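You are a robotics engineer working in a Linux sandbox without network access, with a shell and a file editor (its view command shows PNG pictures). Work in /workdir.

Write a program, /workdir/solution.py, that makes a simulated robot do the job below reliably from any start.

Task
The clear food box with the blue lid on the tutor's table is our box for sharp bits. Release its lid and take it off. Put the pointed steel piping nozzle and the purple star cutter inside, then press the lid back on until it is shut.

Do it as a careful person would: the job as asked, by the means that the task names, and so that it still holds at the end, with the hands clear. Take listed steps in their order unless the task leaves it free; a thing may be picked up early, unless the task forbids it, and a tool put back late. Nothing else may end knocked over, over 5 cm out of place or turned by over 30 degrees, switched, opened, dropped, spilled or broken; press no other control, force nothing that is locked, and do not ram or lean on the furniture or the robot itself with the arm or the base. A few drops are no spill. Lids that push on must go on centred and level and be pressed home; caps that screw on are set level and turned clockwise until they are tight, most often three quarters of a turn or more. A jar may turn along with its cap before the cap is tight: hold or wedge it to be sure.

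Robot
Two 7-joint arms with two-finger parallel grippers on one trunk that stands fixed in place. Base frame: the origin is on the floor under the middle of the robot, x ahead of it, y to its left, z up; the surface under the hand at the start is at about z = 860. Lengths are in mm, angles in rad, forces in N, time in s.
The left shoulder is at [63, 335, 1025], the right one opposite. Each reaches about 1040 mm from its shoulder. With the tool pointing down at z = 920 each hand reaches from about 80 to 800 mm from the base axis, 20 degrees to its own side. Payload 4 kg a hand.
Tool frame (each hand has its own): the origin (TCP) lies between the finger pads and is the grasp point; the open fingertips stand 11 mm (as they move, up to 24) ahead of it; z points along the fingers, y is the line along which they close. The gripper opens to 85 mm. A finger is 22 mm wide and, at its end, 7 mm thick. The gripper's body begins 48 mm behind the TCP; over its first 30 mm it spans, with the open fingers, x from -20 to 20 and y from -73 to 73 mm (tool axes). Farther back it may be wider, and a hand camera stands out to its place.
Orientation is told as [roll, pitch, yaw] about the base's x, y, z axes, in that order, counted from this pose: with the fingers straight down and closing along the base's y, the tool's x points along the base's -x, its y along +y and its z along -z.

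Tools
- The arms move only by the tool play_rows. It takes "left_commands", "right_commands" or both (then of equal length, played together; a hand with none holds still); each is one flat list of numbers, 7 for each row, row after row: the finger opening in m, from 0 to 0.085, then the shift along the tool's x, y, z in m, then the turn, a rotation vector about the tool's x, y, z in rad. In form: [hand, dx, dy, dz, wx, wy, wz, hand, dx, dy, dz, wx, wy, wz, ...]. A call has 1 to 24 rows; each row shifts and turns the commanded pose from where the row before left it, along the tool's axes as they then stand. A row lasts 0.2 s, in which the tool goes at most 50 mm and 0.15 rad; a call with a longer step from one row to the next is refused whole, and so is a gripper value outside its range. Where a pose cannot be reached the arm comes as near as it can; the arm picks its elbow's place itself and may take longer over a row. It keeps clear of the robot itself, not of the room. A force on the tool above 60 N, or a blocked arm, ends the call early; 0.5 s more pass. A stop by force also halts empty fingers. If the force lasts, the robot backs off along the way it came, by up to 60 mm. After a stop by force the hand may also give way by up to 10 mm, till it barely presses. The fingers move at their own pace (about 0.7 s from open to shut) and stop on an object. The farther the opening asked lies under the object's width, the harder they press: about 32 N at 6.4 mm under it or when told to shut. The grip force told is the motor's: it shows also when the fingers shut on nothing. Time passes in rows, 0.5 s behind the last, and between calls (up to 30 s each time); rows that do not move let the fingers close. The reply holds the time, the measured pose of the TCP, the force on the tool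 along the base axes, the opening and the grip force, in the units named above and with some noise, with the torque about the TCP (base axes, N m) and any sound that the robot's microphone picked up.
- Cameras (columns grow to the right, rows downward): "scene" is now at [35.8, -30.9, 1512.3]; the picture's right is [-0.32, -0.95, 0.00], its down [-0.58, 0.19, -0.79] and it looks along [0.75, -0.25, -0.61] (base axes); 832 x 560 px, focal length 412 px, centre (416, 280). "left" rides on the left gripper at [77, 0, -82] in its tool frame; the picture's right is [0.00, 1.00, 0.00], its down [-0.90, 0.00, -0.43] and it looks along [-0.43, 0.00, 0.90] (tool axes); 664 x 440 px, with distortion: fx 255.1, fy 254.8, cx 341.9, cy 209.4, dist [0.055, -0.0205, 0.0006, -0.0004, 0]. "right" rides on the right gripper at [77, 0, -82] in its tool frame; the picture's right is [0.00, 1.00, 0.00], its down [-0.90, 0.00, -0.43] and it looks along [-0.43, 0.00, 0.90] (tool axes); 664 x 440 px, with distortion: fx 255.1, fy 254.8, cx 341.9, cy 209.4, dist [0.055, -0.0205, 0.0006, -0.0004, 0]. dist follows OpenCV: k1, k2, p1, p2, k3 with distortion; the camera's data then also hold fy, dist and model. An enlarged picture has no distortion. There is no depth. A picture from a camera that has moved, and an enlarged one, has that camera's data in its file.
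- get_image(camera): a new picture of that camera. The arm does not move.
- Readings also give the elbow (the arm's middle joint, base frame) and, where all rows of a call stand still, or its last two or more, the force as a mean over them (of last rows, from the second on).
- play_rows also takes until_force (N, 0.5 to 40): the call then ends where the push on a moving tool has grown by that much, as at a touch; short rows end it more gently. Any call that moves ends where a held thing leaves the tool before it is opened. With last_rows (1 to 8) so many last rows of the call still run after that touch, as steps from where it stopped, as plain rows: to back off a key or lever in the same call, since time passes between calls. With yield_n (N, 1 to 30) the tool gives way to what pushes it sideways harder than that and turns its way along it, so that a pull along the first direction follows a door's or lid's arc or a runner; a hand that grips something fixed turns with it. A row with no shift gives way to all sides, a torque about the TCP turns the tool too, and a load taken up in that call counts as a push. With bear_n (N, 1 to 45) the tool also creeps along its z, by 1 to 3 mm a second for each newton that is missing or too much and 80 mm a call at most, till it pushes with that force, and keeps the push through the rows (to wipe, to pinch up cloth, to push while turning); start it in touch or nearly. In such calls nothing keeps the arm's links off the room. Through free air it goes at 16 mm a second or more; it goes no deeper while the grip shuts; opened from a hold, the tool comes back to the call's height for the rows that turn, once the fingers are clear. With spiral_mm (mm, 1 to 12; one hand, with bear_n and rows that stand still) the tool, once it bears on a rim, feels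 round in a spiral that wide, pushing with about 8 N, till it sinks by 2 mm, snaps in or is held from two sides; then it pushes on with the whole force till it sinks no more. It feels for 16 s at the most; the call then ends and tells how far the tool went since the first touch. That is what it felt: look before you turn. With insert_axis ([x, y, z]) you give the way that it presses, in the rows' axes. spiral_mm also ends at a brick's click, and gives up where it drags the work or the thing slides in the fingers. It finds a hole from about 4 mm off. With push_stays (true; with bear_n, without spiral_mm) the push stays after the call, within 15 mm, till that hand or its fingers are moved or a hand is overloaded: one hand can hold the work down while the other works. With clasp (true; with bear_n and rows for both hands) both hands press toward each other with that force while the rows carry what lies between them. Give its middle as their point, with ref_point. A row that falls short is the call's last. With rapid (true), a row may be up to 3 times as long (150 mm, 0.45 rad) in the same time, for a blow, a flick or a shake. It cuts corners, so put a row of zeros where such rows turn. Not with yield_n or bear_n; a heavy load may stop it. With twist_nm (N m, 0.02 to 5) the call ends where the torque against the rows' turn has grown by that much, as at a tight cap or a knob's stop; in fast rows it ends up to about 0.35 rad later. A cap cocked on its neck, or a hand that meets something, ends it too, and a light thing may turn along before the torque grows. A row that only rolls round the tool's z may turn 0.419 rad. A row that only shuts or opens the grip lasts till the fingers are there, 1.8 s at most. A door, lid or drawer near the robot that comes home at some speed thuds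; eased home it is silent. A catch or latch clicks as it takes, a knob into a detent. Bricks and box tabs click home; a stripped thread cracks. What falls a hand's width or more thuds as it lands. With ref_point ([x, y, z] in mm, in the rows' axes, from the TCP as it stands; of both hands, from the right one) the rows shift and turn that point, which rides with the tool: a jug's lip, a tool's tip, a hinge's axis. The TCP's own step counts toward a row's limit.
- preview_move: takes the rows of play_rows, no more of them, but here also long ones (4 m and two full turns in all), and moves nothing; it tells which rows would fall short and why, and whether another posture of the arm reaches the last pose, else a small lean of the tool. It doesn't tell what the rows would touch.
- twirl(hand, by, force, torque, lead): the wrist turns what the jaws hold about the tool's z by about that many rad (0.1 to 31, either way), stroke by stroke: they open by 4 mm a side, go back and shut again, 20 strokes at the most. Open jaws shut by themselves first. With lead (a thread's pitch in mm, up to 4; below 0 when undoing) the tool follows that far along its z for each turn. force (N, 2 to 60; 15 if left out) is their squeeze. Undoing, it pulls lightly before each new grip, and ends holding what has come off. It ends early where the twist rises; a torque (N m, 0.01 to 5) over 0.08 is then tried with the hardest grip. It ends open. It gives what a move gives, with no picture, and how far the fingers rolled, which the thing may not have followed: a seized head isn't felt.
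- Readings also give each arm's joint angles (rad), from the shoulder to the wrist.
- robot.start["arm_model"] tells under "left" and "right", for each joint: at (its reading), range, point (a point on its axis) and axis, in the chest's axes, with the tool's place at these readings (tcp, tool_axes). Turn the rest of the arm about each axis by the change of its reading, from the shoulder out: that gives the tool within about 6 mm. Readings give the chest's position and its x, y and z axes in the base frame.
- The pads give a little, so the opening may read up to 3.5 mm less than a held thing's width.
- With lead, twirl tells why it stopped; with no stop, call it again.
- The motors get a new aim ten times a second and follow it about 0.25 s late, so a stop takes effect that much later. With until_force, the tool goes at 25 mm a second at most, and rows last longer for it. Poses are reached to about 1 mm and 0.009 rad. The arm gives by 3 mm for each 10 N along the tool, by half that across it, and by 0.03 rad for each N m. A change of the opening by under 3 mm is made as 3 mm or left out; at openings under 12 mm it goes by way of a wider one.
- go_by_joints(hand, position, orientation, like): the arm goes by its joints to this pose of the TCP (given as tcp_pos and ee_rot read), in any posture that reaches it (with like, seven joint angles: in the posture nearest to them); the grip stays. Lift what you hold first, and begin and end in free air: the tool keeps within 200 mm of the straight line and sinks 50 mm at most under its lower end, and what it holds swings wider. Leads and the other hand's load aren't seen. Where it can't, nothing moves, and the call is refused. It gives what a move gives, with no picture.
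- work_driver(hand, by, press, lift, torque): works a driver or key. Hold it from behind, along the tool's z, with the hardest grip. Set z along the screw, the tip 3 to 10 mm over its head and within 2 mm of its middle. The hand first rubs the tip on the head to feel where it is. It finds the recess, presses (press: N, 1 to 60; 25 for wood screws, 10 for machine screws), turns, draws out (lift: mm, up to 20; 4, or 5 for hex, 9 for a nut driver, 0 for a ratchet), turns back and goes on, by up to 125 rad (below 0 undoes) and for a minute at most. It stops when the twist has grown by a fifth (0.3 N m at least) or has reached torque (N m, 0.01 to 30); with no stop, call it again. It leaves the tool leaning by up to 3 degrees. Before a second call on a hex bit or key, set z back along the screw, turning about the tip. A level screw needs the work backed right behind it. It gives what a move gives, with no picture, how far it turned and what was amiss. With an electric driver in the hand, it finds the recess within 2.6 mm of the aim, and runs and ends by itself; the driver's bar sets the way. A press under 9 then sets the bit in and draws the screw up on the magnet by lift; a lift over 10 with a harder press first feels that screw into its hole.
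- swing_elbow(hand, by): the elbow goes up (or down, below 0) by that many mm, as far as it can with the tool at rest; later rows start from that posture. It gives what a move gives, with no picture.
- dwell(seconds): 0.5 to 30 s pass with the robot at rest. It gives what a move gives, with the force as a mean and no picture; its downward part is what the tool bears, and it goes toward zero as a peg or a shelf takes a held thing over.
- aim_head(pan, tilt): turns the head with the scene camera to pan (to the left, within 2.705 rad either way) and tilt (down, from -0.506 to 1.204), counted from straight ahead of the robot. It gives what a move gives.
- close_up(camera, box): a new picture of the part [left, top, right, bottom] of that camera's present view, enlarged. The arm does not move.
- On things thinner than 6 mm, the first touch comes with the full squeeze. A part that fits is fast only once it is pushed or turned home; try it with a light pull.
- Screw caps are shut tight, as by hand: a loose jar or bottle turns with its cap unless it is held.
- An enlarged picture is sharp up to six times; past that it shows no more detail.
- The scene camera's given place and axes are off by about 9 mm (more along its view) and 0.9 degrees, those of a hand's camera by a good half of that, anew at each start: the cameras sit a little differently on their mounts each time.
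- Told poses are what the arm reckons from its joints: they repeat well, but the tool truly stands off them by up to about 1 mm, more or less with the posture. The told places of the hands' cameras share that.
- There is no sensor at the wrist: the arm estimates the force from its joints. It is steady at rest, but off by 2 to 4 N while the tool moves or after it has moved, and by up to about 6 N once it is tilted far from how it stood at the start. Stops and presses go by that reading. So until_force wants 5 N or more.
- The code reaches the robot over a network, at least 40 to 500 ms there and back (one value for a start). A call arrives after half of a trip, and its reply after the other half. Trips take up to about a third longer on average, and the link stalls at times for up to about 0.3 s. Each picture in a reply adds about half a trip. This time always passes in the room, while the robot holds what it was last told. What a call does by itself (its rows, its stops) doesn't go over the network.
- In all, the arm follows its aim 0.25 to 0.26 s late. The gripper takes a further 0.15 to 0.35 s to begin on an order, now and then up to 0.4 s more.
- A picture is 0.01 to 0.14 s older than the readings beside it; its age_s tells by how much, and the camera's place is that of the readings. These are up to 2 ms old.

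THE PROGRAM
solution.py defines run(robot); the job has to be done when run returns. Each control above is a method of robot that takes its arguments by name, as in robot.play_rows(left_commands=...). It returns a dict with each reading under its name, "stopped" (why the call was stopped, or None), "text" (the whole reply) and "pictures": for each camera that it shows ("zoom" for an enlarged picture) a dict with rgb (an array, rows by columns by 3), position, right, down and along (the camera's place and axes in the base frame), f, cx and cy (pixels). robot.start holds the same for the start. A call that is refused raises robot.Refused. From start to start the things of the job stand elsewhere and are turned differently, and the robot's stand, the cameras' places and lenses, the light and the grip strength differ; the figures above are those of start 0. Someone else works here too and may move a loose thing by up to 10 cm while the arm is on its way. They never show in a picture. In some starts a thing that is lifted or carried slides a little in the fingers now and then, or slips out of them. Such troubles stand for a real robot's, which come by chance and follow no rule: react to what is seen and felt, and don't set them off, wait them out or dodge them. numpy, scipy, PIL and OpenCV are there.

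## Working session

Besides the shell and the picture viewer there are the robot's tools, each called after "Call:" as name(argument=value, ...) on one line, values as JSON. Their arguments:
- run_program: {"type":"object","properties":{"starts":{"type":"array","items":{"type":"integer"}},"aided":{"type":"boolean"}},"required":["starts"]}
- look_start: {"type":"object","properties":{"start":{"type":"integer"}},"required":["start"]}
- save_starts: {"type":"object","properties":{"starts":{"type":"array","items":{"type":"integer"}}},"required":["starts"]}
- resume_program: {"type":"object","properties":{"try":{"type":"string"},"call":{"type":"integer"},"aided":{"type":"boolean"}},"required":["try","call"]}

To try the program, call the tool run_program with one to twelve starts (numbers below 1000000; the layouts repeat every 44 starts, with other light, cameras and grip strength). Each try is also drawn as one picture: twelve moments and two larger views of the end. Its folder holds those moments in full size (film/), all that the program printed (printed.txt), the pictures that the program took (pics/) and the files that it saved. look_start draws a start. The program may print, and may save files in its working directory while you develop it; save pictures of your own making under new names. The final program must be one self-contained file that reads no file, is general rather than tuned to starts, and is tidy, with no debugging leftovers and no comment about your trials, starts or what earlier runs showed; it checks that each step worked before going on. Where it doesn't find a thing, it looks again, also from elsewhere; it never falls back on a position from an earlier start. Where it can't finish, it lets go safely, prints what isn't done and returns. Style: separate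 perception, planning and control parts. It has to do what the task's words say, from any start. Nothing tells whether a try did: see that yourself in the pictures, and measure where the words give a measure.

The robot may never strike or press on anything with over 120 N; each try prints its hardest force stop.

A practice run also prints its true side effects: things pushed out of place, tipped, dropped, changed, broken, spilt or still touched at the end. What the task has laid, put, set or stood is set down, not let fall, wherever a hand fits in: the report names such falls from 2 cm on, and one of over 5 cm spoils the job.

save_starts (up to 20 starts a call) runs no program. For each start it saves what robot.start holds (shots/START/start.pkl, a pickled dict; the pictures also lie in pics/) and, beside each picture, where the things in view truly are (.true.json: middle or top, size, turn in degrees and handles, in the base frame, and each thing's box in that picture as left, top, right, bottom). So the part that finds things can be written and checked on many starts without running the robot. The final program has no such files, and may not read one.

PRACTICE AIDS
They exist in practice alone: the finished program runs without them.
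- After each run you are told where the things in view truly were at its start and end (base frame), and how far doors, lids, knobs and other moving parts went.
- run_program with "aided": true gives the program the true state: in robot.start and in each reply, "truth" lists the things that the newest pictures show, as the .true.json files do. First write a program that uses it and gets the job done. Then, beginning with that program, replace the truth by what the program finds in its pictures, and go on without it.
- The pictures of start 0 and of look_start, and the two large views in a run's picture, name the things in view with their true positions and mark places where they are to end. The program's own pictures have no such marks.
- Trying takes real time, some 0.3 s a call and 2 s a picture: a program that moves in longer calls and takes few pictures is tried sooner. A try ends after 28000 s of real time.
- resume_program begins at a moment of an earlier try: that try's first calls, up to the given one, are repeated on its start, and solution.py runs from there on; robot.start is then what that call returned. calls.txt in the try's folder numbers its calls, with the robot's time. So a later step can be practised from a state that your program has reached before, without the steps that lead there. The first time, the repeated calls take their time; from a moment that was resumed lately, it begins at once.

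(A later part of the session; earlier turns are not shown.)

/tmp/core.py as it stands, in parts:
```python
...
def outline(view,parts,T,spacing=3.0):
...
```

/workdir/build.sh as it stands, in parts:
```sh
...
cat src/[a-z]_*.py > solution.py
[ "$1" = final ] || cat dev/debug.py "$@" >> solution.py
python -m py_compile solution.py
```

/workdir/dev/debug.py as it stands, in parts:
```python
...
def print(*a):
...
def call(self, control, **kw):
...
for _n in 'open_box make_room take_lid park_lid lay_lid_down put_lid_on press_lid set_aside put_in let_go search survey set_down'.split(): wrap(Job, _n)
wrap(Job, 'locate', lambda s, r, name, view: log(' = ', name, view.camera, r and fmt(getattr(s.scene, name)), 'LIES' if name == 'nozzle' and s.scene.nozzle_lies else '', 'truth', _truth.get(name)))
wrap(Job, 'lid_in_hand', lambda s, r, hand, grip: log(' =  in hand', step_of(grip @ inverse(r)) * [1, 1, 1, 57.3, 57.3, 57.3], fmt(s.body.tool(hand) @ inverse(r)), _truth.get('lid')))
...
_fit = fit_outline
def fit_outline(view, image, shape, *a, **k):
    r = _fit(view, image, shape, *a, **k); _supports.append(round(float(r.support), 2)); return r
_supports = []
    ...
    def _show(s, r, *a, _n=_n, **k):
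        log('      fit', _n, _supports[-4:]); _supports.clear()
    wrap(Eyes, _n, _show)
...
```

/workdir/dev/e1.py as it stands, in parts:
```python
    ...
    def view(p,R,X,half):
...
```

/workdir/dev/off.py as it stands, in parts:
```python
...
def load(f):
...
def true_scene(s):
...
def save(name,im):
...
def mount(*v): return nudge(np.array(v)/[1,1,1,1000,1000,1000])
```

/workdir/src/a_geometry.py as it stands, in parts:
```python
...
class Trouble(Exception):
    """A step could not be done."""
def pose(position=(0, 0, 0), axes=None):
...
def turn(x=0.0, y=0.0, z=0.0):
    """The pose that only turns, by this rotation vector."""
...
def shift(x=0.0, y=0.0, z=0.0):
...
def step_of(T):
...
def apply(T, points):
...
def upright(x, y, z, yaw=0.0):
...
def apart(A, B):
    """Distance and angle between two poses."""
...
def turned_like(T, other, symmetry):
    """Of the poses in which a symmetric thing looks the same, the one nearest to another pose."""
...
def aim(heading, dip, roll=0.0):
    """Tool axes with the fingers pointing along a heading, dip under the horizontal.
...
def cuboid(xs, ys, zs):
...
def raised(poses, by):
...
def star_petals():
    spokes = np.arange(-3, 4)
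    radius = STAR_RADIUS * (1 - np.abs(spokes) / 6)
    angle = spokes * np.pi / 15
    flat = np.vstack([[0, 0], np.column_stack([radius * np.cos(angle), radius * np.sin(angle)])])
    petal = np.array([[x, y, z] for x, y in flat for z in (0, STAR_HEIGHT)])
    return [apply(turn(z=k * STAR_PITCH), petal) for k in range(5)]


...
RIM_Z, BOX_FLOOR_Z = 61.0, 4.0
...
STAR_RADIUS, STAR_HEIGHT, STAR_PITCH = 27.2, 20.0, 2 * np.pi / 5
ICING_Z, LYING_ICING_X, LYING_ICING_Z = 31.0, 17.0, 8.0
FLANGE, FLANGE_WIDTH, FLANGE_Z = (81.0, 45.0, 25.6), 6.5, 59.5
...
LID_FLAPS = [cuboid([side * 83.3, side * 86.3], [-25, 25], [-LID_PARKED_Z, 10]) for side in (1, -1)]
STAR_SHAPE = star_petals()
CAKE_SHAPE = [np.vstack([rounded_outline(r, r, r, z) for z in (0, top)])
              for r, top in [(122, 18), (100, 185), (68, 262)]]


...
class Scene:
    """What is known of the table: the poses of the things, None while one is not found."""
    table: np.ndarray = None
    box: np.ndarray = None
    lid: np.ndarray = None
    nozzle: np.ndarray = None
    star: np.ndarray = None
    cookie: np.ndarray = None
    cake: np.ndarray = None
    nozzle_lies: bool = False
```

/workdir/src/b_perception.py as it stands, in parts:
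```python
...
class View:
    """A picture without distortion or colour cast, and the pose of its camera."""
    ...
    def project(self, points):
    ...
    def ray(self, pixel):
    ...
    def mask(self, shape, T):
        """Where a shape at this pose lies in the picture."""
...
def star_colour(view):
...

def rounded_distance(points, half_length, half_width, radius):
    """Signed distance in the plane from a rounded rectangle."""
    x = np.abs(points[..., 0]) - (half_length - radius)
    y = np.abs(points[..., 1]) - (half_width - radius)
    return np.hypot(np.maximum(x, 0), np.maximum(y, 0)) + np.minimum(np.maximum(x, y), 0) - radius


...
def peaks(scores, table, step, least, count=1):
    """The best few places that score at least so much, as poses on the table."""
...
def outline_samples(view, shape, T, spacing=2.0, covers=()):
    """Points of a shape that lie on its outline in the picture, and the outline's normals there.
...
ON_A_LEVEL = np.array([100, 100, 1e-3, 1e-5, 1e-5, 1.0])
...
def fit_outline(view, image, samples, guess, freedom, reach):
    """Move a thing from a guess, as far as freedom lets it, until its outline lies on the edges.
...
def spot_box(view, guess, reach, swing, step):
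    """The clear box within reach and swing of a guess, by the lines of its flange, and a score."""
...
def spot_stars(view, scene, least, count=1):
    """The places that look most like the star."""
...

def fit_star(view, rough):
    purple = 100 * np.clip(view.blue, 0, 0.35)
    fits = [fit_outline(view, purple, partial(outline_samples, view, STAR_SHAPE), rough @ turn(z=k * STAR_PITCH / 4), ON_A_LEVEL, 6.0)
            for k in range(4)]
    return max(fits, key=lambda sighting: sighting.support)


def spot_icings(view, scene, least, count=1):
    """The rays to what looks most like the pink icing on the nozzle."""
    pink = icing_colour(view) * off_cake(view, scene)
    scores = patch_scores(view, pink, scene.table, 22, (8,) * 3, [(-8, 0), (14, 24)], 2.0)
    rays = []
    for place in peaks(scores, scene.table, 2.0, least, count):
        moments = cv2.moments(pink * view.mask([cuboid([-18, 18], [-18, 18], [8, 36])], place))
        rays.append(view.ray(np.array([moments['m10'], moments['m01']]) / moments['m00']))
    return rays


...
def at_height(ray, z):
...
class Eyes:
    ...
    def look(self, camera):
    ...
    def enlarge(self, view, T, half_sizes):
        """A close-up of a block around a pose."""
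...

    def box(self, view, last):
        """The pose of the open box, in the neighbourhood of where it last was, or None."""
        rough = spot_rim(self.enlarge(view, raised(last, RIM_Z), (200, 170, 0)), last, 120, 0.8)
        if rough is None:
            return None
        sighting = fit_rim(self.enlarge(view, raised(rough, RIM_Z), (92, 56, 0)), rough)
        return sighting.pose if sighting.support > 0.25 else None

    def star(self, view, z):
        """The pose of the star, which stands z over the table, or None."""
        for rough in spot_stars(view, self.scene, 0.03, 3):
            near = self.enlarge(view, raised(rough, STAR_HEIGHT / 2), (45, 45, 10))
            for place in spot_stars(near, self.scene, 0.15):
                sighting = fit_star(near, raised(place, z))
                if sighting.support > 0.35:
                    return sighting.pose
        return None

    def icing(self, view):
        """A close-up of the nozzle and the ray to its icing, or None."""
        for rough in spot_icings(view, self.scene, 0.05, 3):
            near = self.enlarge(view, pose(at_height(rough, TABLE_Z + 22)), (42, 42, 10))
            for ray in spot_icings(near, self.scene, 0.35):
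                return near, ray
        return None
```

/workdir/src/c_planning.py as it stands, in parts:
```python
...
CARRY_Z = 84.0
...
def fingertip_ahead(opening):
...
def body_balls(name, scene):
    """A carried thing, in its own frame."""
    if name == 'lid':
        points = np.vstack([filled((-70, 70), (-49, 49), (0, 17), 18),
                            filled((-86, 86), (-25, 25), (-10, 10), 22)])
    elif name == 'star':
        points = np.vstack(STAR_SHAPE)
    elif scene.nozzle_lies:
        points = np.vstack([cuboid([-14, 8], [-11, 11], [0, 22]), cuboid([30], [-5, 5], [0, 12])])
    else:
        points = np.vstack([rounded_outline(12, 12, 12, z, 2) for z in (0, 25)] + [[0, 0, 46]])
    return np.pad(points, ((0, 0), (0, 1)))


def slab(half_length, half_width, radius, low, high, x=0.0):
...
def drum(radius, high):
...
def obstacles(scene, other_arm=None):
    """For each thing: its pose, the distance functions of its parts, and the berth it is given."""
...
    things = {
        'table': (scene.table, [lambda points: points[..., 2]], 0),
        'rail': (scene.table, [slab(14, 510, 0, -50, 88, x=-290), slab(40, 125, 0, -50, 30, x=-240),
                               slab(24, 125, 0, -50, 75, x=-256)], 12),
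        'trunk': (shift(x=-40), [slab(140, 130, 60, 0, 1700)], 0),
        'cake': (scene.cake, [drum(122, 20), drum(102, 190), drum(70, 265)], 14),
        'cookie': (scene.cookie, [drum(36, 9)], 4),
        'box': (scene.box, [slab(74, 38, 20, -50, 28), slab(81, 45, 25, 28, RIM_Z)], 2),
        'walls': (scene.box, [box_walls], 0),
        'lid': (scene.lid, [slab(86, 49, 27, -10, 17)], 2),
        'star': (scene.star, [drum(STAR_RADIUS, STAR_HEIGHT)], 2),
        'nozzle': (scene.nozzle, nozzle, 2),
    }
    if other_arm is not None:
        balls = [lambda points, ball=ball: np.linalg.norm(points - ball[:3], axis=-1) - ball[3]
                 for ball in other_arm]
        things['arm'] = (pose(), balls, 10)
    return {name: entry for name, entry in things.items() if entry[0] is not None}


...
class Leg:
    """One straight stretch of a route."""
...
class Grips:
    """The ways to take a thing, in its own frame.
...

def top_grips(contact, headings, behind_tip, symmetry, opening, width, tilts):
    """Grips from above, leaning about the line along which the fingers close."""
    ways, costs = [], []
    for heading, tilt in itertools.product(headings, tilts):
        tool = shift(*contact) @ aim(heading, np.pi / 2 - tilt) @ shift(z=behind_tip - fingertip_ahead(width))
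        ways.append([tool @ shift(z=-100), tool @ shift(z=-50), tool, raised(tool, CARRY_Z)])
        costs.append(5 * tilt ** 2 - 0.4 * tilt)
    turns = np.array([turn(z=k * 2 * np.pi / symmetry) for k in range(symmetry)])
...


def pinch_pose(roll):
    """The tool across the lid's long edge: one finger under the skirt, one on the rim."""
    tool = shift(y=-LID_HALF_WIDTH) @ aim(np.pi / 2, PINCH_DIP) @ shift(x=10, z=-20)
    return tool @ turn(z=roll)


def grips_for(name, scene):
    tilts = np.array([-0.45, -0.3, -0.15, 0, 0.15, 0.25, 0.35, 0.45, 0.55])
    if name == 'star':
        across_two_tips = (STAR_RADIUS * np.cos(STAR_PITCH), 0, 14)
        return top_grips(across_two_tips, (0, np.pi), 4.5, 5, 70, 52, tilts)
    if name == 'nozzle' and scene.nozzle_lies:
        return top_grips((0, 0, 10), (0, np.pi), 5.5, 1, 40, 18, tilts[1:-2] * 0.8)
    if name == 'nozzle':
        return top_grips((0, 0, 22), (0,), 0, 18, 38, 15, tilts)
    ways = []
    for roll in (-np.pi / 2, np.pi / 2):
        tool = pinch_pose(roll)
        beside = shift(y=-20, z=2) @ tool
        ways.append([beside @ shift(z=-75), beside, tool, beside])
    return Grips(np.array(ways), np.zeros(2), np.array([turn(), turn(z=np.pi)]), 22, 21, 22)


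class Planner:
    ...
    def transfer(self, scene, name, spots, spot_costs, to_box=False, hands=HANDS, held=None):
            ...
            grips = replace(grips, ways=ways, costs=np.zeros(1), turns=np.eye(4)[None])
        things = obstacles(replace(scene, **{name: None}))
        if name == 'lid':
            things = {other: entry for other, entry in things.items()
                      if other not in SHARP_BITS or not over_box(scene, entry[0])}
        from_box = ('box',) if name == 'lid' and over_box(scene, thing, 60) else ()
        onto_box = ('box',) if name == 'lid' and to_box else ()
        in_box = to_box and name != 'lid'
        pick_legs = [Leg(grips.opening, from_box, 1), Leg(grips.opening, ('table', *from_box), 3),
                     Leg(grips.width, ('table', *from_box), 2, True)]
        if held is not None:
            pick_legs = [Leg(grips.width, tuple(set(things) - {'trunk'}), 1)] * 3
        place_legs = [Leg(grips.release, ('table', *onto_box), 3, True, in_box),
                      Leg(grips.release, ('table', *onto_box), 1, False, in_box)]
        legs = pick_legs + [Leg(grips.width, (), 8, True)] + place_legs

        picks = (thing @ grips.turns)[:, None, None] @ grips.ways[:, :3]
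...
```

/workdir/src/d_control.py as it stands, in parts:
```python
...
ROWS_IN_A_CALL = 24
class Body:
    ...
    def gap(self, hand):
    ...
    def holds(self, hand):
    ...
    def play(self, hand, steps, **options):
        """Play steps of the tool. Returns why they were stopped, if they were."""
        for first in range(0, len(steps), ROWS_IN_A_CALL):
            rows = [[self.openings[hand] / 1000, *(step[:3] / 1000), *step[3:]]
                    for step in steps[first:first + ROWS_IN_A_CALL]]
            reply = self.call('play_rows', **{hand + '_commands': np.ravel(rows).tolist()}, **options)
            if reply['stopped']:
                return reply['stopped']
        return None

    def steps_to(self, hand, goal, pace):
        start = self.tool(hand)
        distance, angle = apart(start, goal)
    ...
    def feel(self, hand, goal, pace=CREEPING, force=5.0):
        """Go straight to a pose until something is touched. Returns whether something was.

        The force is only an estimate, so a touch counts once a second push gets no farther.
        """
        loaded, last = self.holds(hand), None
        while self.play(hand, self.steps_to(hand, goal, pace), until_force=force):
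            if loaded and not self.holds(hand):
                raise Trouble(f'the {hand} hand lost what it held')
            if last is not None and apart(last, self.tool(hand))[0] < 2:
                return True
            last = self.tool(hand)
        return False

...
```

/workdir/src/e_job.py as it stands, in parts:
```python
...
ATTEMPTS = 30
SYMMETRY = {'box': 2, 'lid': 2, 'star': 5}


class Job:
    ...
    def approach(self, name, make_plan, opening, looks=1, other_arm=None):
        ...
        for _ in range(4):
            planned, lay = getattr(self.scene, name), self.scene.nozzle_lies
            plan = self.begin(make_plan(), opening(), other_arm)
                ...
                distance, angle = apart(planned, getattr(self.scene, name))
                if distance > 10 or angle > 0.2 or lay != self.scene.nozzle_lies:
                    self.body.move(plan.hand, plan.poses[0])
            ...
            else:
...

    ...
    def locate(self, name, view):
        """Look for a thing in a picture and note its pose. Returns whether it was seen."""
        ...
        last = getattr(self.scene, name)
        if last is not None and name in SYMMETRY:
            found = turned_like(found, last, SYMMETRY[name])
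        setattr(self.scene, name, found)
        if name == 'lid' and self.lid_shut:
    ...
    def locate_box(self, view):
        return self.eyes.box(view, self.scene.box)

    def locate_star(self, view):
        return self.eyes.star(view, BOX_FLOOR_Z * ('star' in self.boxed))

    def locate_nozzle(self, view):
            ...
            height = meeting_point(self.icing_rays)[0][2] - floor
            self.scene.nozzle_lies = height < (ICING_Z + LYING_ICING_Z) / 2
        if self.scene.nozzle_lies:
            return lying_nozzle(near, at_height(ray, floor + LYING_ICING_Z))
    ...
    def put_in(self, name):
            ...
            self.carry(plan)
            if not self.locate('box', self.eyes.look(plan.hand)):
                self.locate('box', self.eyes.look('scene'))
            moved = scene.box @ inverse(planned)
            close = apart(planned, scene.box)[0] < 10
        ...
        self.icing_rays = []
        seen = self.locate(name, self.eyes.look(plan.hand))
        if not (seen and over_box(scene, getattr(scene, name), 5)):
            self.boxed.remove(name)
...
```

```bash
cd /workdir; cat > /tmp/t5.py <<'E'
exec(open('/workdir/dev/off.py').read())
S=true_scene(6);P='/workdir/runs/020_start6/pics/'
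MS=mount(7.2,2.3,7.1,10.5,-6.2,7.8);ML=mount(4.5,2,-0.8,6.4,-1.4,-3);MR=mount(1.9,-4.8,-.1,10.6,4.2,-1.6)
ims=[]
for n in ('151_zoom','155_zoom'):
    v=View('x',load(P+n),MR,S.table);s=fit_star(v,S.star);print(step_of(s.pose),s.support)
    im=np.clip(v.rgb,0,255).astype('u1');im=cv2.resize(im,None,fx=1.5,fy=1.5)
    for p in v.project(apply(s.pose,outline_samples(v,STAR_SHAPE,s.pose,1.0)[0])): cv2.circle(im,tuple(((p+.5)*1.5).round().astype(int)),1,(255,255,0),-1)
    ims.append(im)
save('/tmp/m.png',np.hstack(ims))
E
python /tmp/t5.py
```

```text
[ 471.08 -373.01  860.      0.      0.     -1.64] 0.47540983606557374
[ 471.14 -373.05  860.      0.      0.     -1.64] 0.4830508474576271
```

View /tmp/m.png

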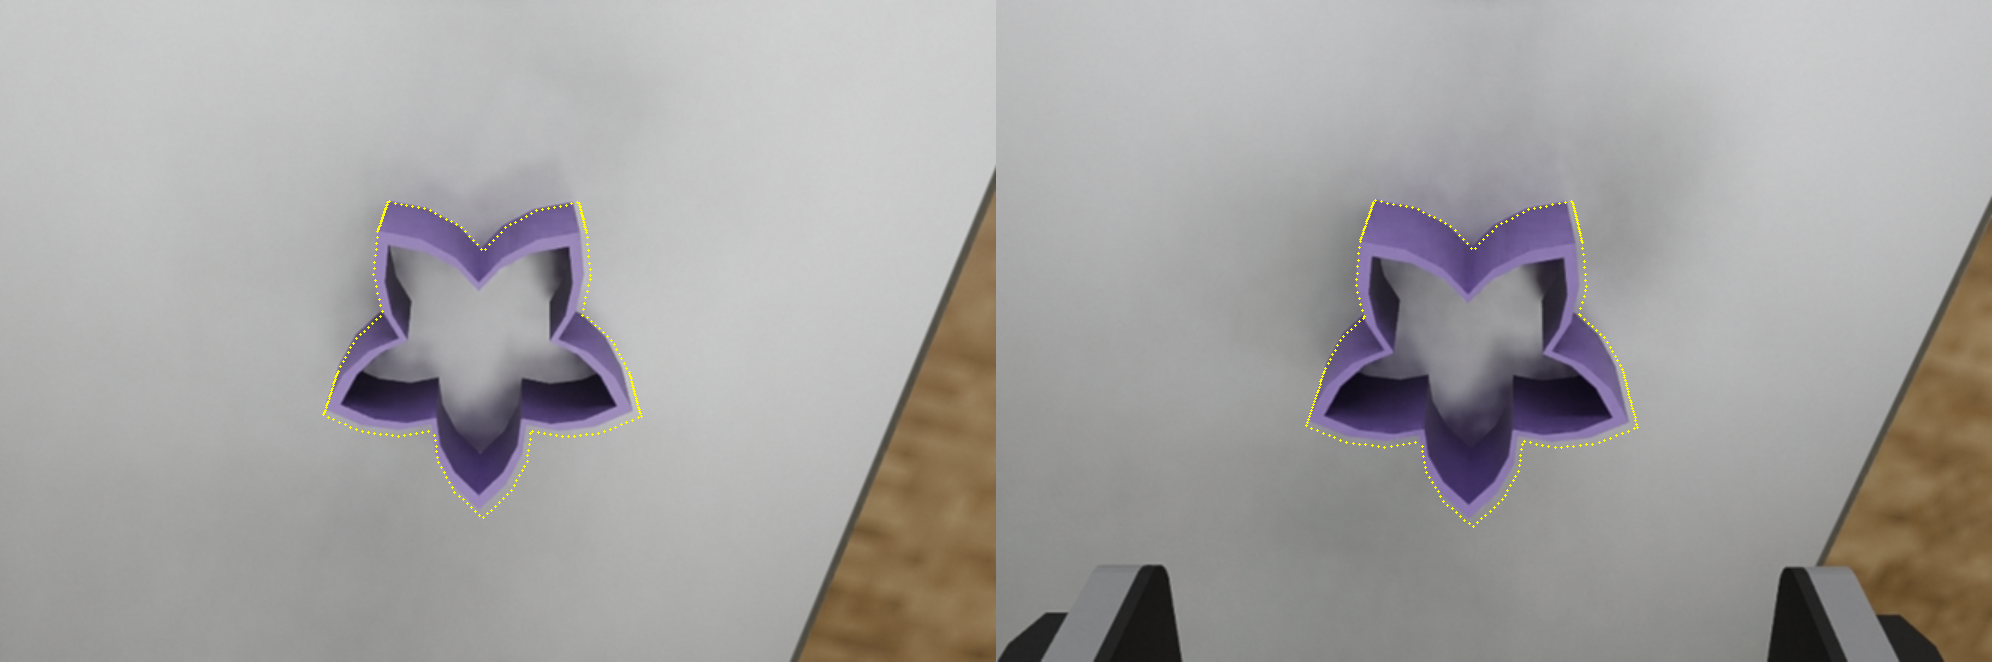

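```bash
cd /workdir; python - <<'E'
import re
def sub(s,a,b,n=1):
    assert s.count(a)>=1,a
    return s.replace(a,b)
g=open('src/a_geometry.py').read()
g=sub(g,"radius = STAR_RADIUS * (1 - np.abs(spokes) / 6)","radius = (STAR_RADIUS - 0.9) * (1 - np.abs(spokes) / 6)")
g=sub(g,"STAR_SHAPE = star_petals()\n","""STAR_SHAPE = star_petals()
ON_TWO_TIPS = pose((0, -STAR_HEIGHT / 2, 22), [[0, 1, 0], [0, 0, 1], [1, 0, 0]])
TIPPED_STAR_SHAPE = [apply(ON_TWO_TIPS, petal) for petal in STAR_SHAPE]
""")
g=sub(g,"= 31.0, 17.0, 8.0","= 27.5, 15.0, 9.0")
g=sub(g,"    nozzle_lies: bool = False\n","    tipped: frozenset = frozenset()\n")
g=sub(g,'''    """What is known of the table: the poses of the things, None while one is not found."""''','''    """What is known of the table: the poses of the things, None while one is not found.

    tipped names the nozzle if it lies on its side, and the star if it stands on two of its tips.
    """''')
open('src/a_geometry.py','w').write(g)

s=open('src/b_perception.py').read()
a=s.index("def fit_star(");b=s.index("def spot_icings(")
s=s[:a]+'''def fit_star(view, rough, shape):
    """Turn a shape until it covers the purple blob near a rough pose best, then fit its outline."""
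    around = view.mask([cuboid([-45, 45], [-45, 45], [0, 40])], rough)
    contours = cv2.findContours((star_colour(view) * around > 0.4).astype(np.uint8),
                                cv2.RETR_EXTERNAL, cv2.CHAIN_APPROX_SIMPLE)[0]
    blob = cv2.drawContours(np.zeros_like(around), contours, -1, 1.0, cv2.FILLED)
    middle = at_height(view.ray(centroid(blob)), rough[2, 3] + np.vstack(shape)[:, 2].mean())
    guesses = [upright(*middle[:2], rough[2, 3], yaw) for yaw in np.radians(np.arange(0, 180, 6))]
    guess = min(guesses, key=lambda T: np.abs(view.mask(shape, T) - blob).sum())
    purple = 100 * np.clip(view.blue, 0, 0.35)
    return fit_outline(view, purple, partial(outline_samples, view, shape, spacing=1.5), guess, ON_A_LEVEL, 4.0)


'''+s[b:]
s=sub(s,'''        moments = cv2.moments(pink * view.mask([cuboid([-18, 18], [-18, 18], [8, 36])], place))
        rays.append(view.ray(np.array([moments['m10'], moments['m01']]) / moments['m00']))
    return rays
''','''XXX''')
s=sub(s,'''    rays = []
    for place in peaks(scores, scene.table, 2.0, least, count):
XXX''','''    return [view.ray(centroid(pink * view.mask([cuboid([-18, 18], [-18, 18], [8, 36])], place)))
            for place in peaks(scores, scene.table, 2.0, least, count)]
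''')
s=sub(s,"def rounded_distance(",'''def centroid(image):
    moments = cv2.moments(image)
    return np.array([moments['m10'], moments['m01']]) / max(moments['m00'], 1e-6)


def rounded_distance(''')
a=s.index("    def box(self");b=s.index("    def icing(self")
s=s[:a]+'''    def box(self, view, last):
        """The pose of the open box, where it last was unless it shows better nearby, or None."""
        around = self.enlarge(view, raised(last, RIM_Z), (200, 170, 0))
        here, here_score = spot_box(around, last, 6, 0.06, 1.0)
        there, there_score = spot_box(around, last, 120, 0.7, 1.0)
        if there_score > max(0.29, 1.2 * here_score):
            here = there
        elif here_score < 0.22:
            return None
        return spot_box(self.enlarge(view, raised(here, RIM_Z), (94, 58, 0)), here, 3, 0.035, 0.25)[0]

    def star(self, view, z):
        """The pose of the star, which rests z over the table, and whether it is tipped; or None."""
        for rough in spot_stars(view, self.scene, 0.03, 3):
            near = self.enlarge(view, raised(rough, 20), (45, 45, 20))
            for place in spot_stars(near, self.scene, 0.12):
                flat, tipped = (fit_star(near, raised(place, z), shape) for shape in (STAR_SHAPE, TIPPED_STAR_SHAPE))
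                best = max(flat, tipped, key=lambda sighting: sighting.support)
                if best.support > 0.4:
                    return best.pose, best is tipped
        return None

'''+s[b:]
open('src/b_perception.py','w').write(s)

p=open('src/c_planning.py').read()
p=sub(p,'''        points = np.vstack(STAR_SHAPE)
    elif scene.nozzle_lies:''','''        points = np.vstack(TIPPED_STAR_SHAPE if name in scene.tipped else STAR_SHAPE)
    elif name in scene.tipped:''')
p=sub(p,'''    nozzle = [slab(23, 12, 8, -50, 24, x=8)] if scene.nozzle_lies else [drum(12, 6), drum(10.5, 18), drum(8.5, 44)]
''','''    standing = [drum(12, 6), drum(10.5, 18), drum(8.5, 44)]
    nozzle = [slab(23, 12, 8, -50, 24, x=8)] if 'nozzle' in scene.tipped else standing
    star = slab(STAR_RADIUS, 10, 1, -50, 50) if 'star' in scene.tipped else drum(STAR_RADIUS, STAR_HEIGHT)
''')
p=sub(p,"(scene.star, [drum(STAR_RADIUS, STAR_HEIGHT)], 2)","(scene.star, [star], 2)")
a=p.index("def top_grips(");b=p.index("def pinch_pose(")
p=p[:a]+'''def top_grips(fingertips, headings, symmetry, opening, width, tilts, look_rolls=(0.0,)):
    """Grips from above, leaning about the line along which the fingers close."""
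    ways, costs = [], []
    for heading, tilt, roll in itertools.product(headings, tilts, look_rolls):
        tool = fingertips(heading, tilt) @ shift(z=-fingertip_ahead(width))
        ways.append([tool @ shift(z=-100) @ turn(z=roll), tool @ shift(z=-50), tool, raised(tool, CARRY_Z)])
        costs.append(5 * tilt ** 2 - 0.4 * tilt)
    turns = np.array([turn(z=k * 2 * np.pi / symmetry) for k in range(symmetry)])
    return Grips(np.array(ways), np.array(costs), turns, opening, width, width + 6)


'''.replace("fingertips, headings","contact, overlap, headings").replace("fingertips(heading, tilt) @ shift(z=-fingertip_ahead(width))","shift(*contact) @ aim(heading, np.pi / 2 - tilt) @ shift(z=overlap - fingertip_ahead(width))")+p[b:]
a=p.index("    if name == 'star':\n        across");b=p.index("    ways = []\n    for roll in (-np.pi")
p=p[:a]+'''    both_ways, stereo = (0, np.pi), (-0.9, 0.9)
    if name == 'star' and name in scene.tipped:
        return top_grips((0, 0, 33), 9, both_ways, 2, 42, STAR_HEIGHT, tilts)
    if name == 'star':
        between_two_tips = (STAR_RADIUS * np.cos(STAR_PITCH), 0, 14)
        return top_grips(between_two_tips, 4.5, both_ways, 5, 70, 52, tilts)
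    if name == 'nozzle' and name in scene.tipped:
        return top_grips((0, 0, 10), 5.5, both_ways, 1, 40, 19, tilts[1:-2] * 0.8, stereo)
    if name == 'nozzle':
        return top_grips((0, 0, 22), 0, (0,), 18, 38, 15, tilts, stereo)
'''+p[b:]
p=sub(p,"pick_legs = [Leg(grips.opening, from_box, 1),","pick_legs = [Leg(grips.opening, from_box, 2),")
open('src/c_planning.py','w').write(p)

c=open('src/d_control.py').read()
c=sub(c,'''        for first in range(0, len(steps), ROWS_IN_A_CALL):
            rows = [[self.openings[hand] / 1000, *(step[:3] / 1000), *step[3:]]
                    for step in steps[first:first + ROWS_IN_A_CALL]]
            reply = self.call('play_rows', **{hand + '_commands': np.ravel(rows).tolist()}, **options)
            if reply['stopped']:
                return reply['stopped']
''','''        for first in range(0, len(steps), ROWS_IN_A_CALL):
            rows = [[self.openings[hand] / 1000, *(step[:3] / 1000), *step[3:]]
                    for step in steps[first:first + ROWS_IN_A_CALL]]
            reply = self.call('play_rows', **{hand + '_commands': np.ravel(rows).tolist()}, **options)
            if reply['stopped'] and 'left the tool' in reply['stopped']:
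                self.openings[hand] = max(self.gap(hand), 15)
                raise Trouble(f'the {hand} hand lost what it held')
            if reply['stopped']:
                return reply['stopped']
''')
c=sub(c,'''        loaded, last = self.holds(hand), None
''','''        last = None
''')
c=sub(c,'''            if loaded and not self.holds(hand):
                raise Trouble(f'the {hand} hand lost what it held')
''','')
open('src/d_control.py','w').write(c)

j=open('src/e_job.py').read()
j=sub(j,"SYMMETRY = {'box': 2, 'lid': 2, 'star': 5}\n","")
j=sub(j,"planned, lay = getattr(self.scene, name), self.scene.nozzle_lies","planned, tipped = getattr(self.scene, name), self.scene.tipped")
j=sub(j,"lay != self.scene.nozzle_lies","tipped != self.scene.tipped")
j=sub(j,'''        if last is not None and name in SYMMETRY:
            found = turned_like(found, last, SYMMETRY[name])
''','''        if last is not None and name != 'nozzle':
            flat_star = name == 'star' and name not in self.scene.tipped
            found = turned_like(found, last, 5 if flat_star else 2)
''')
j=sub(j,'''        return self.eyes.box(view, self.scene.box)
''','''        """The head sees the clear box less well than the hands; it only tells if the box was moved."""
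        found = self.eyes.box(view, self.scene.box)
        if found is not None and view.camera == 'scene':
            distance, angle = apart(found, self.scene.box)
            return self.scene.box if distance < 8 and angle < 0.1 else found
        return found
''')
j=sub(j,'''        return self.eyes.star(view, BOX_FLOOR_Z * ('star' in self.boxed))
''','''        seen = self.eyes.star(view, BOX_FLOOR_Z * ('star' in self.boxed))
        if seen is None:
            return None
        self.note_tipped('star', seen[1])
        return seen[0]

    def note_tipped(self, name, tipped):
        self.scene.tipped = self.scene.tipped | {name} if tipped else self.scene.tipped - {name}
''')
j=sub(j,'''            self.scene.nozzle_lies = height < (ICING_Z + LYING_ICING_Z) / 2
        if self.scene.nozzle_lies:''','''            self.note_tipped('nozzle', height < (ICING_Z + LYING_ICING_Z) / 2)
        if 'nozzle' in self.scene.tipped:''')
j=sub(j,'''            if not self.locate('box', self.eyes.look(plan.hand)):
                self.locate('box', self.eyes.look('scene'))
''','''            if not self.locate('box', self.eyes.look(plan.hand)):
                self.locate('box', self.eyes.look('scene'))
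''')
j=sub(j,'''        seen = self.locate(name, self.eyes.look(plan.hand))
        if not (seen and over_box''','''        view = self.eyes.look(plan.hand)
        self.locate('box', view)
        if not (self.locate(name, view) and over_box''')
open('src/e_job.py','w').write(j)
d=open('dev/debug.py').read()
d=sub(d,"'LIES' if name == 'nozzle' and s.scene.nozzle_lies else ''","'TIPPED' if name in s.scene.tipped else ''")
d=sub(d,"def fit_outline(view, image, shape, *a, **k):\n    r = _fit(view, image, shape, *a, **k)","_spot_box = spot_box\ndef spot_box(*a):\n    r = _spot_box(*a); _supports.append(round(float(r[1]), 2)); return r\ndef fit_outline(view, image, shape, *a, **k):\n    r = _fit(view, image, shape, *a, **k)")
d=sub(d,"_supports[-4:]","_supports[-3:]")
open('dev/debug.py','w').write(d)
E
cat > /tmp/t5.py <<'E'
exec(open('/workdir/dev/off.py').read())
S=true_scene(6);P='/workdir/runs/020_start6/pics/'
MS=mount(7.2,2.3,7.1,10.5,-6.2,7.8);ML=mount(4.5,2,-0.8,6.4,-1.4,-3);MR=mount(1.9,-4.8,-.1,10.6,4.2,-1.6)
for n,M in (('151_zoom',MR),('155_zoom',MR),('147_zoom',MS),('168_zoom',MS),('183_zoom',MR),('187_zoom',MR)):
    v=View('x',load(P+n),M,S.table);t0=time.time()
    for r in spot_stars(v,S,0.12):
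        print(n,[(step_of(s.pose)[[0,1,5]],round(float(s.support),2)) for s in (fit_star(v,r,sh) for sh in (STAR_SHAPE,TIPPED_STAR_SHAPE))],time.time()-t0)
E
python /tmp/t5.py; ./build.sh /tmp/att.py
```

```text
151_zoom [(array([ 471.58, -372.36,    0.87]), 0.99), (array([ 476.08, -371.93,    1.81]), 0.18)] 0.14545702934265137
155_zoom [(array([ 471.62, -372.45,    0.87]), 0.99), (array([ 478.25, -371.57,    1.81]), 0.23)] 0.10129046440124512
147_zoom [(array([ 470.05, -373.02,    0.87]), 0.9), (array([ 460.77, -364.49,    1.25]), 0.26)] 0.10335230827331543
168_zoom [(array([ 526.26, -183.24,    0.07]), 0.21), (array([ 520.67, -179.97,    2.27]), 0.87)] 0.11965608596801758
183_zoom [(array([ 523.24, -170.76,    1.08]), 0.12), (array([ 521.78, -178.97,    2.27]), 0.81)] 0.10059618949890137
187_zoom [(array([ 516.68, -188.74,    0.29]), 0.19), (array([ 520.56, -179.82,    2.27]), 0.63)] 0.09385156631469727
```

Call:
run_program(starts=[6,0], aided=true)

```text
start 6: the program ran to its end; ended at 448 s after 246 calls; force stops 0; side effects: none; picture: runs/021_start6/film.png
truly, at the start (base frame, mm): food box middle [630.0, 28.0, 890.0], turned 90.0 degrees; used piping nozzle middle [728.0, 204.0, 881.0], turned -17.0 degrees; star cookie cutter middle [472.0, -373.0, 870.0], turned -94.0 degrees; right tutor socket switch middle [272.0, 77.0, 931.0], turned to -7.0 degrees (shut -7.0, open 7.0); left tutor socket switch middle [272.0, 33.0, 931.0], turned to -7.0 degrees (shut -7.0, open 7.0); lid middle [630.0, 28.0, 919.0], turned 90.0 degrees; two-tier marbled cake middle [525.0, 435.0, 991.0], turned 90.0 degrees; plain cookie middle [410.0, -122.0, 864.0], turned 90.0 degrees
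truly, at the end (base frame, mm): food box middle [623.0, 34.0, 890.0], turned 89.0 degrees; used piping nozzle middle [623.0, -18.0, 885.0], turned -54.0 degrees; star cookie cutter middle [623.0, 38.0, 874.0], turned -74.0 degrees; lid middle [623.0, 34.0, 919.0], turned 89.0 degrees; plain cookie middle [410.0, -122.0, 864.0], turned 90.0 degrees; left tutor socket switch middle [272.0, 33.0, 931.0], turned to -7.0 degrees (shut -7.0, open 7.0); right tutor socket switch middle [272.0, 77.0, 931.0], turned to -7.0 degrees (shut -7.0, open 7.0); two-tier marbled cake middle [525.0, 435.0, 991.0], turned 90.0 degrees
truly, parts that move: right tutor socket switch turns from -7 (shut) to 7 (open) degrees: -7 at the start, -7 to -7 on the way, -7 at the end; left tutor socket switch turns from -7 (shut) to 7 (open) degrees: -7 at the start, -7 to -7 on the way, -7 at the end
Trouble: the left hand fell short of its pose.
Trouble: the left hand fell short of its pose.
Trouble while letting go: the left hand fell short of its pose.
Trouble: the left hand fell short of its pose.
Trouble while letting go: the left hand fell short of its pose.
Trouble: the left hand fell short of its pose.
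Trouble while letting go: the left hand fell short of its pose.
Not done: the lid is not shut.

start 0: the program ran to its end; ended at 389 s after 237 calls; force stops 0; side effects: none; picture: runs/021_start0/film.png
truly, at the start (base frame, mm): food box middle [680.0, -15.0, 890.0], turned 90.0 degrees; used piping nozzle middle [594.0, 120.0, 881.0], turned 166.0 degrees; star cookie cutter middle [698.0, -157.0, 870.0], turned -133.0 degrees; right tutor socket switch middle [322.0, 27.0, 931.0], turned to -7.0 degrees (shut -7.0, open 7.0); left tutor socket switch middle [322.0, -17.0, 931.0], turned to -7.0 degrees (shut -7.0, open 7.0); plain cookie middle [460.0, -165.0, 864.0], turned 90.0 degrees; two-tier marbled cake middle [575.0, 385.0, 991.0], turned 90.0 degrees; lid middle [680.0, -15.0, 919.0], turned 90.0 degrees
truly, at the end (base frame, mm): food box middle [663.0, -15.0, 890.0], turned 95.0 degrees; used piping nozzle middle [660.0, 32.0, 885.0], turned 162.0 degrees; star cookie cutter middle [662.0, -33.0, 874.0], turned -168.0 degrees; lid middle [663.0, -15.0, 919.0], turned 95.0 degrees; plain cookie middle [460.0, -165.0, 864.0], turned 90.0 degrees; left tutor socket switch middle [322.0, -17.0, 931.0], turned to -7.0 degrees (shut -7.0, open 7.0); right tutor socket switch middle [322.0, 27.0, 931.0], turned to -7.0 degrees (shut -7.0, open 7.0); two-tier marbled cake middle [575.0, 385.0, 991.0], turned 90.0 degrees
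truly, parts that move: right tutor socket switch turns from -7 (shut) to 7 (open) degrees: -7 at the start, -7 to -7 on the way, -7 at the end; left tutor socket switch turns from -7 (shut) to 7 (open) degrees: -7 at the start, -7 to -7 on the way, -7 at the end
Trouble: the right hand fell short of its pose.
Trouble: the right hand fell short of its pose.
Trouble while letting go: the right hand fell short of its pose.
Trouble: the right hand fell short of its pose.
Trouble while letting go: the right hand fell short of its pose.
Trouble: the right hand fell short of its pose.
Trouble while letting go: the right hand fell short of its pose.
Not done: the lid is not shut.
```

```bash
cd /workdir && ls && wc -l src/* && tail -40 runs/021_start6/log.txt | cut -c1-260
```

```text
__pycache__
build.sh
dev
pics
runs
shots
solution.py
src
start0
  181 src/a_geometry.py
  469 src/b_perception.py
  544 src/c_planning.py
  107 src/d_control.py
  465 src/e_job.py
 1766 total
 395.0    #219 go_b l 0  [613.7, 40.4, 1052.3] [0.003, 0.15, 2.449] F [-0.6, -0.8, -1.4] gap 85.3  
 395.0  -  plan left cost 0.4 None [0.46, 0.68, -0.0, 0.87, -0.04, 1.45, 0.24] [0.46, 0.68, -0.0, 0.86, -0.03, 1.45, 0.23]
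 395.0       fit lid [1.0, 1.0]
 395.0  =  lid left (627.2 32.6 910.8 y-91.1 t0.8)  truth ([627.0, 32.0, 919.0], 89.0, 0, 395)
 397.9    #222 play l 1  [613.8, 40.5, 1052.3] [0.004, 0.15, 2.44] F [-0.7, -0.8, -1.1] gap 0.0  
 399.8    #223 play l 6  [625.9, 35.7, 966.7] [0.002, 0.134, 2.449] F [1.0, -1.8, 0.8] gap 0.0  
 403.9    #224 play l 17 {'until_force': 5.0} [624.9, 34.2, 948.8] [0.009, 0.142, 2.45] F [-0.7, -1.0, 0.4] gap 0.0 STOP stopped in row 17 (left hand): the force on the tool changed by as much as was asked; the  
 405.6    #225 play l 5 {'until_force': 5.0} [624.8, 34.3, 948.8] [0.009, 0.142, 2.45] F [-0.6, -1.1, 0.4] gap 0.0 STOP stopped in row 5 (left hand): the force on the tool changed by as much as was asked; the c 
 407.3    #226 play l 5 {'bear_n': 25.0} [626.8, 33.1, 948.2] [0.002, 0.138, 2.451] F [-7.0, 2.8, 24.0] gap 0.0  
 409.0    #227 play l 5 {'bear_n': 40.0} [628.5, 31.5, 948.0] [0.002, 0.145, 2.449] F [-10.6, 3.8, 38.9] gap 0.0  
 410.7    #228 play l 5  [627.6, 32.5, 948.2] [0.011, 0.141, 2.451] F [2.5, -3.1, 12.8] gap 0.0  
 410.7 PRINT Trouble: the left hand fell short of its pose.
 410.7 >> let_go #228
 414.2    #229 play l 14  [619.1, 40.3, 1000.6] [0.014, 0.126, 2.45] F [-0.3, 0.3, -0.1] gap 0.0  
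 414.2 PRINT Trouble while letting go: the left hand fell short of its pose.
 416.7    #230 go_b l 0  [524.7, 380.3, 1280.5] [-0.037, 0.428, 3.133] F [-0.1, 0.0, 0.2] gap 0.0  
 419.0    #231 go_b l 0  [357.5, 579.5, 1221.3] [0.004, 0.141, -2.438] F [0.0, -1.5, -0.9] gap 0.0  
 419.0 >> survey #231
 419.0       fit lid [0.99, 1.0]
 419.0  =  lid scene (625.6 31.5 910.7 y-91.5 t0.3)  truth ([626.0, 33.0, 919.0], 89.0, 0, 414)
 419.0 >> press_lid #233
 422.2    #234 play l 1  [357.5, 579.5, 1221.4] [0.001, 0.141, -2.44] F [0.0, -1.5, -0.8] gap 85.0  
 424.7    #235 go_b l 0  [547.4, 380.9, 1227.8] [-0.028, 0.289, 3.131] F [-0.4, -0.6, -0.6] gap 85.0  
 427.7    #236 go_b l 0  [612.9, 42.9, 1051.6] [-0.002, 0.15, 2.447] F [-0.5, -0.2, -0.4] gap 85.0  
 427.7  -  plan left cost 0.5 None [0.46, 0.68, -0.0, 0.87, -0.04, 1.44, 0.24] [0.46, 0.68, -0.01, 0.88, -0.03, 1.44, 0.23]
 427.7       fit lid [1.0, 1.0]
 427.7  =  lid left (625.9 33.6 910.7 y-91.1 t0.6)  truth ([626.0, 33.0, 919.0], 89.0, 0, 428)
 430.3    #239 play l 1  [612.9, 42.9, 1051.6] [0.0, 0.15, 2.442] F [-0.4, 0.0, -0.3] gap 0.0  
 432.4    #240 play l 6  [624.2, 35.6, 967.4] [0.005, 0.14, 2.449] F [0.4, -0.7, -0.5] gap 0.0  
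 436.5    #241 play l 17 {'until_force': 5.0} [624.3, 35.3, 948.8] [0.005, 0.14, 2.457] F [-0.2, -1.0, 0.5] gap 0.0 STOP stopped in row 17 (left hand): the force on the tool changed by as much as was asked; the  
 438.2    #242 play l 5 {'until_force': 5.0} [623.6, 35.7, 948.9] [0.005, 0.138, 2.457] F [-0.7, -0.7, 1.2] gap 0.0 STOP stopped in row 5 (left hand): the force on the tool changed by as much as was asked; the c 
 440.0    #243 play l 5 {'bear_n': 25.0} [625.9, 34.2, 948.0] [0.002, 0.148, 2.458] F [-6.6, 3.0, 23.5] gap 0.0  
 441.7    #244 play l 5 {'bear_n': 40.0} [628.5, 32.5, 948.1] [-0.004, 0.152, 2.449] F [-10.6, 5.8, 38.0] gap 0.0  
 443.4    #245 play l 5  [626.8, 33.4, 948.3] [0.011, 0.145, 2.45] F [2.9, -1.9, 13.7] gap 0.0  
 443.4 PRINT Trouble: the left hand fell short of its pose.
 443.4 >> let_go #245
 447.7    #246 play l 14  [617.7, 40.5, 998.5] [0.016, 0.126, 2.452] F [-1.3, -0.5, -0.6] gap 0.0  
 447.7 PRINT Trouble while letting go: the left hand fell short of its pose.
 447.7 PRINT Not done: the lid is not shut.
 447.7 END cpu 36 calls 246
```

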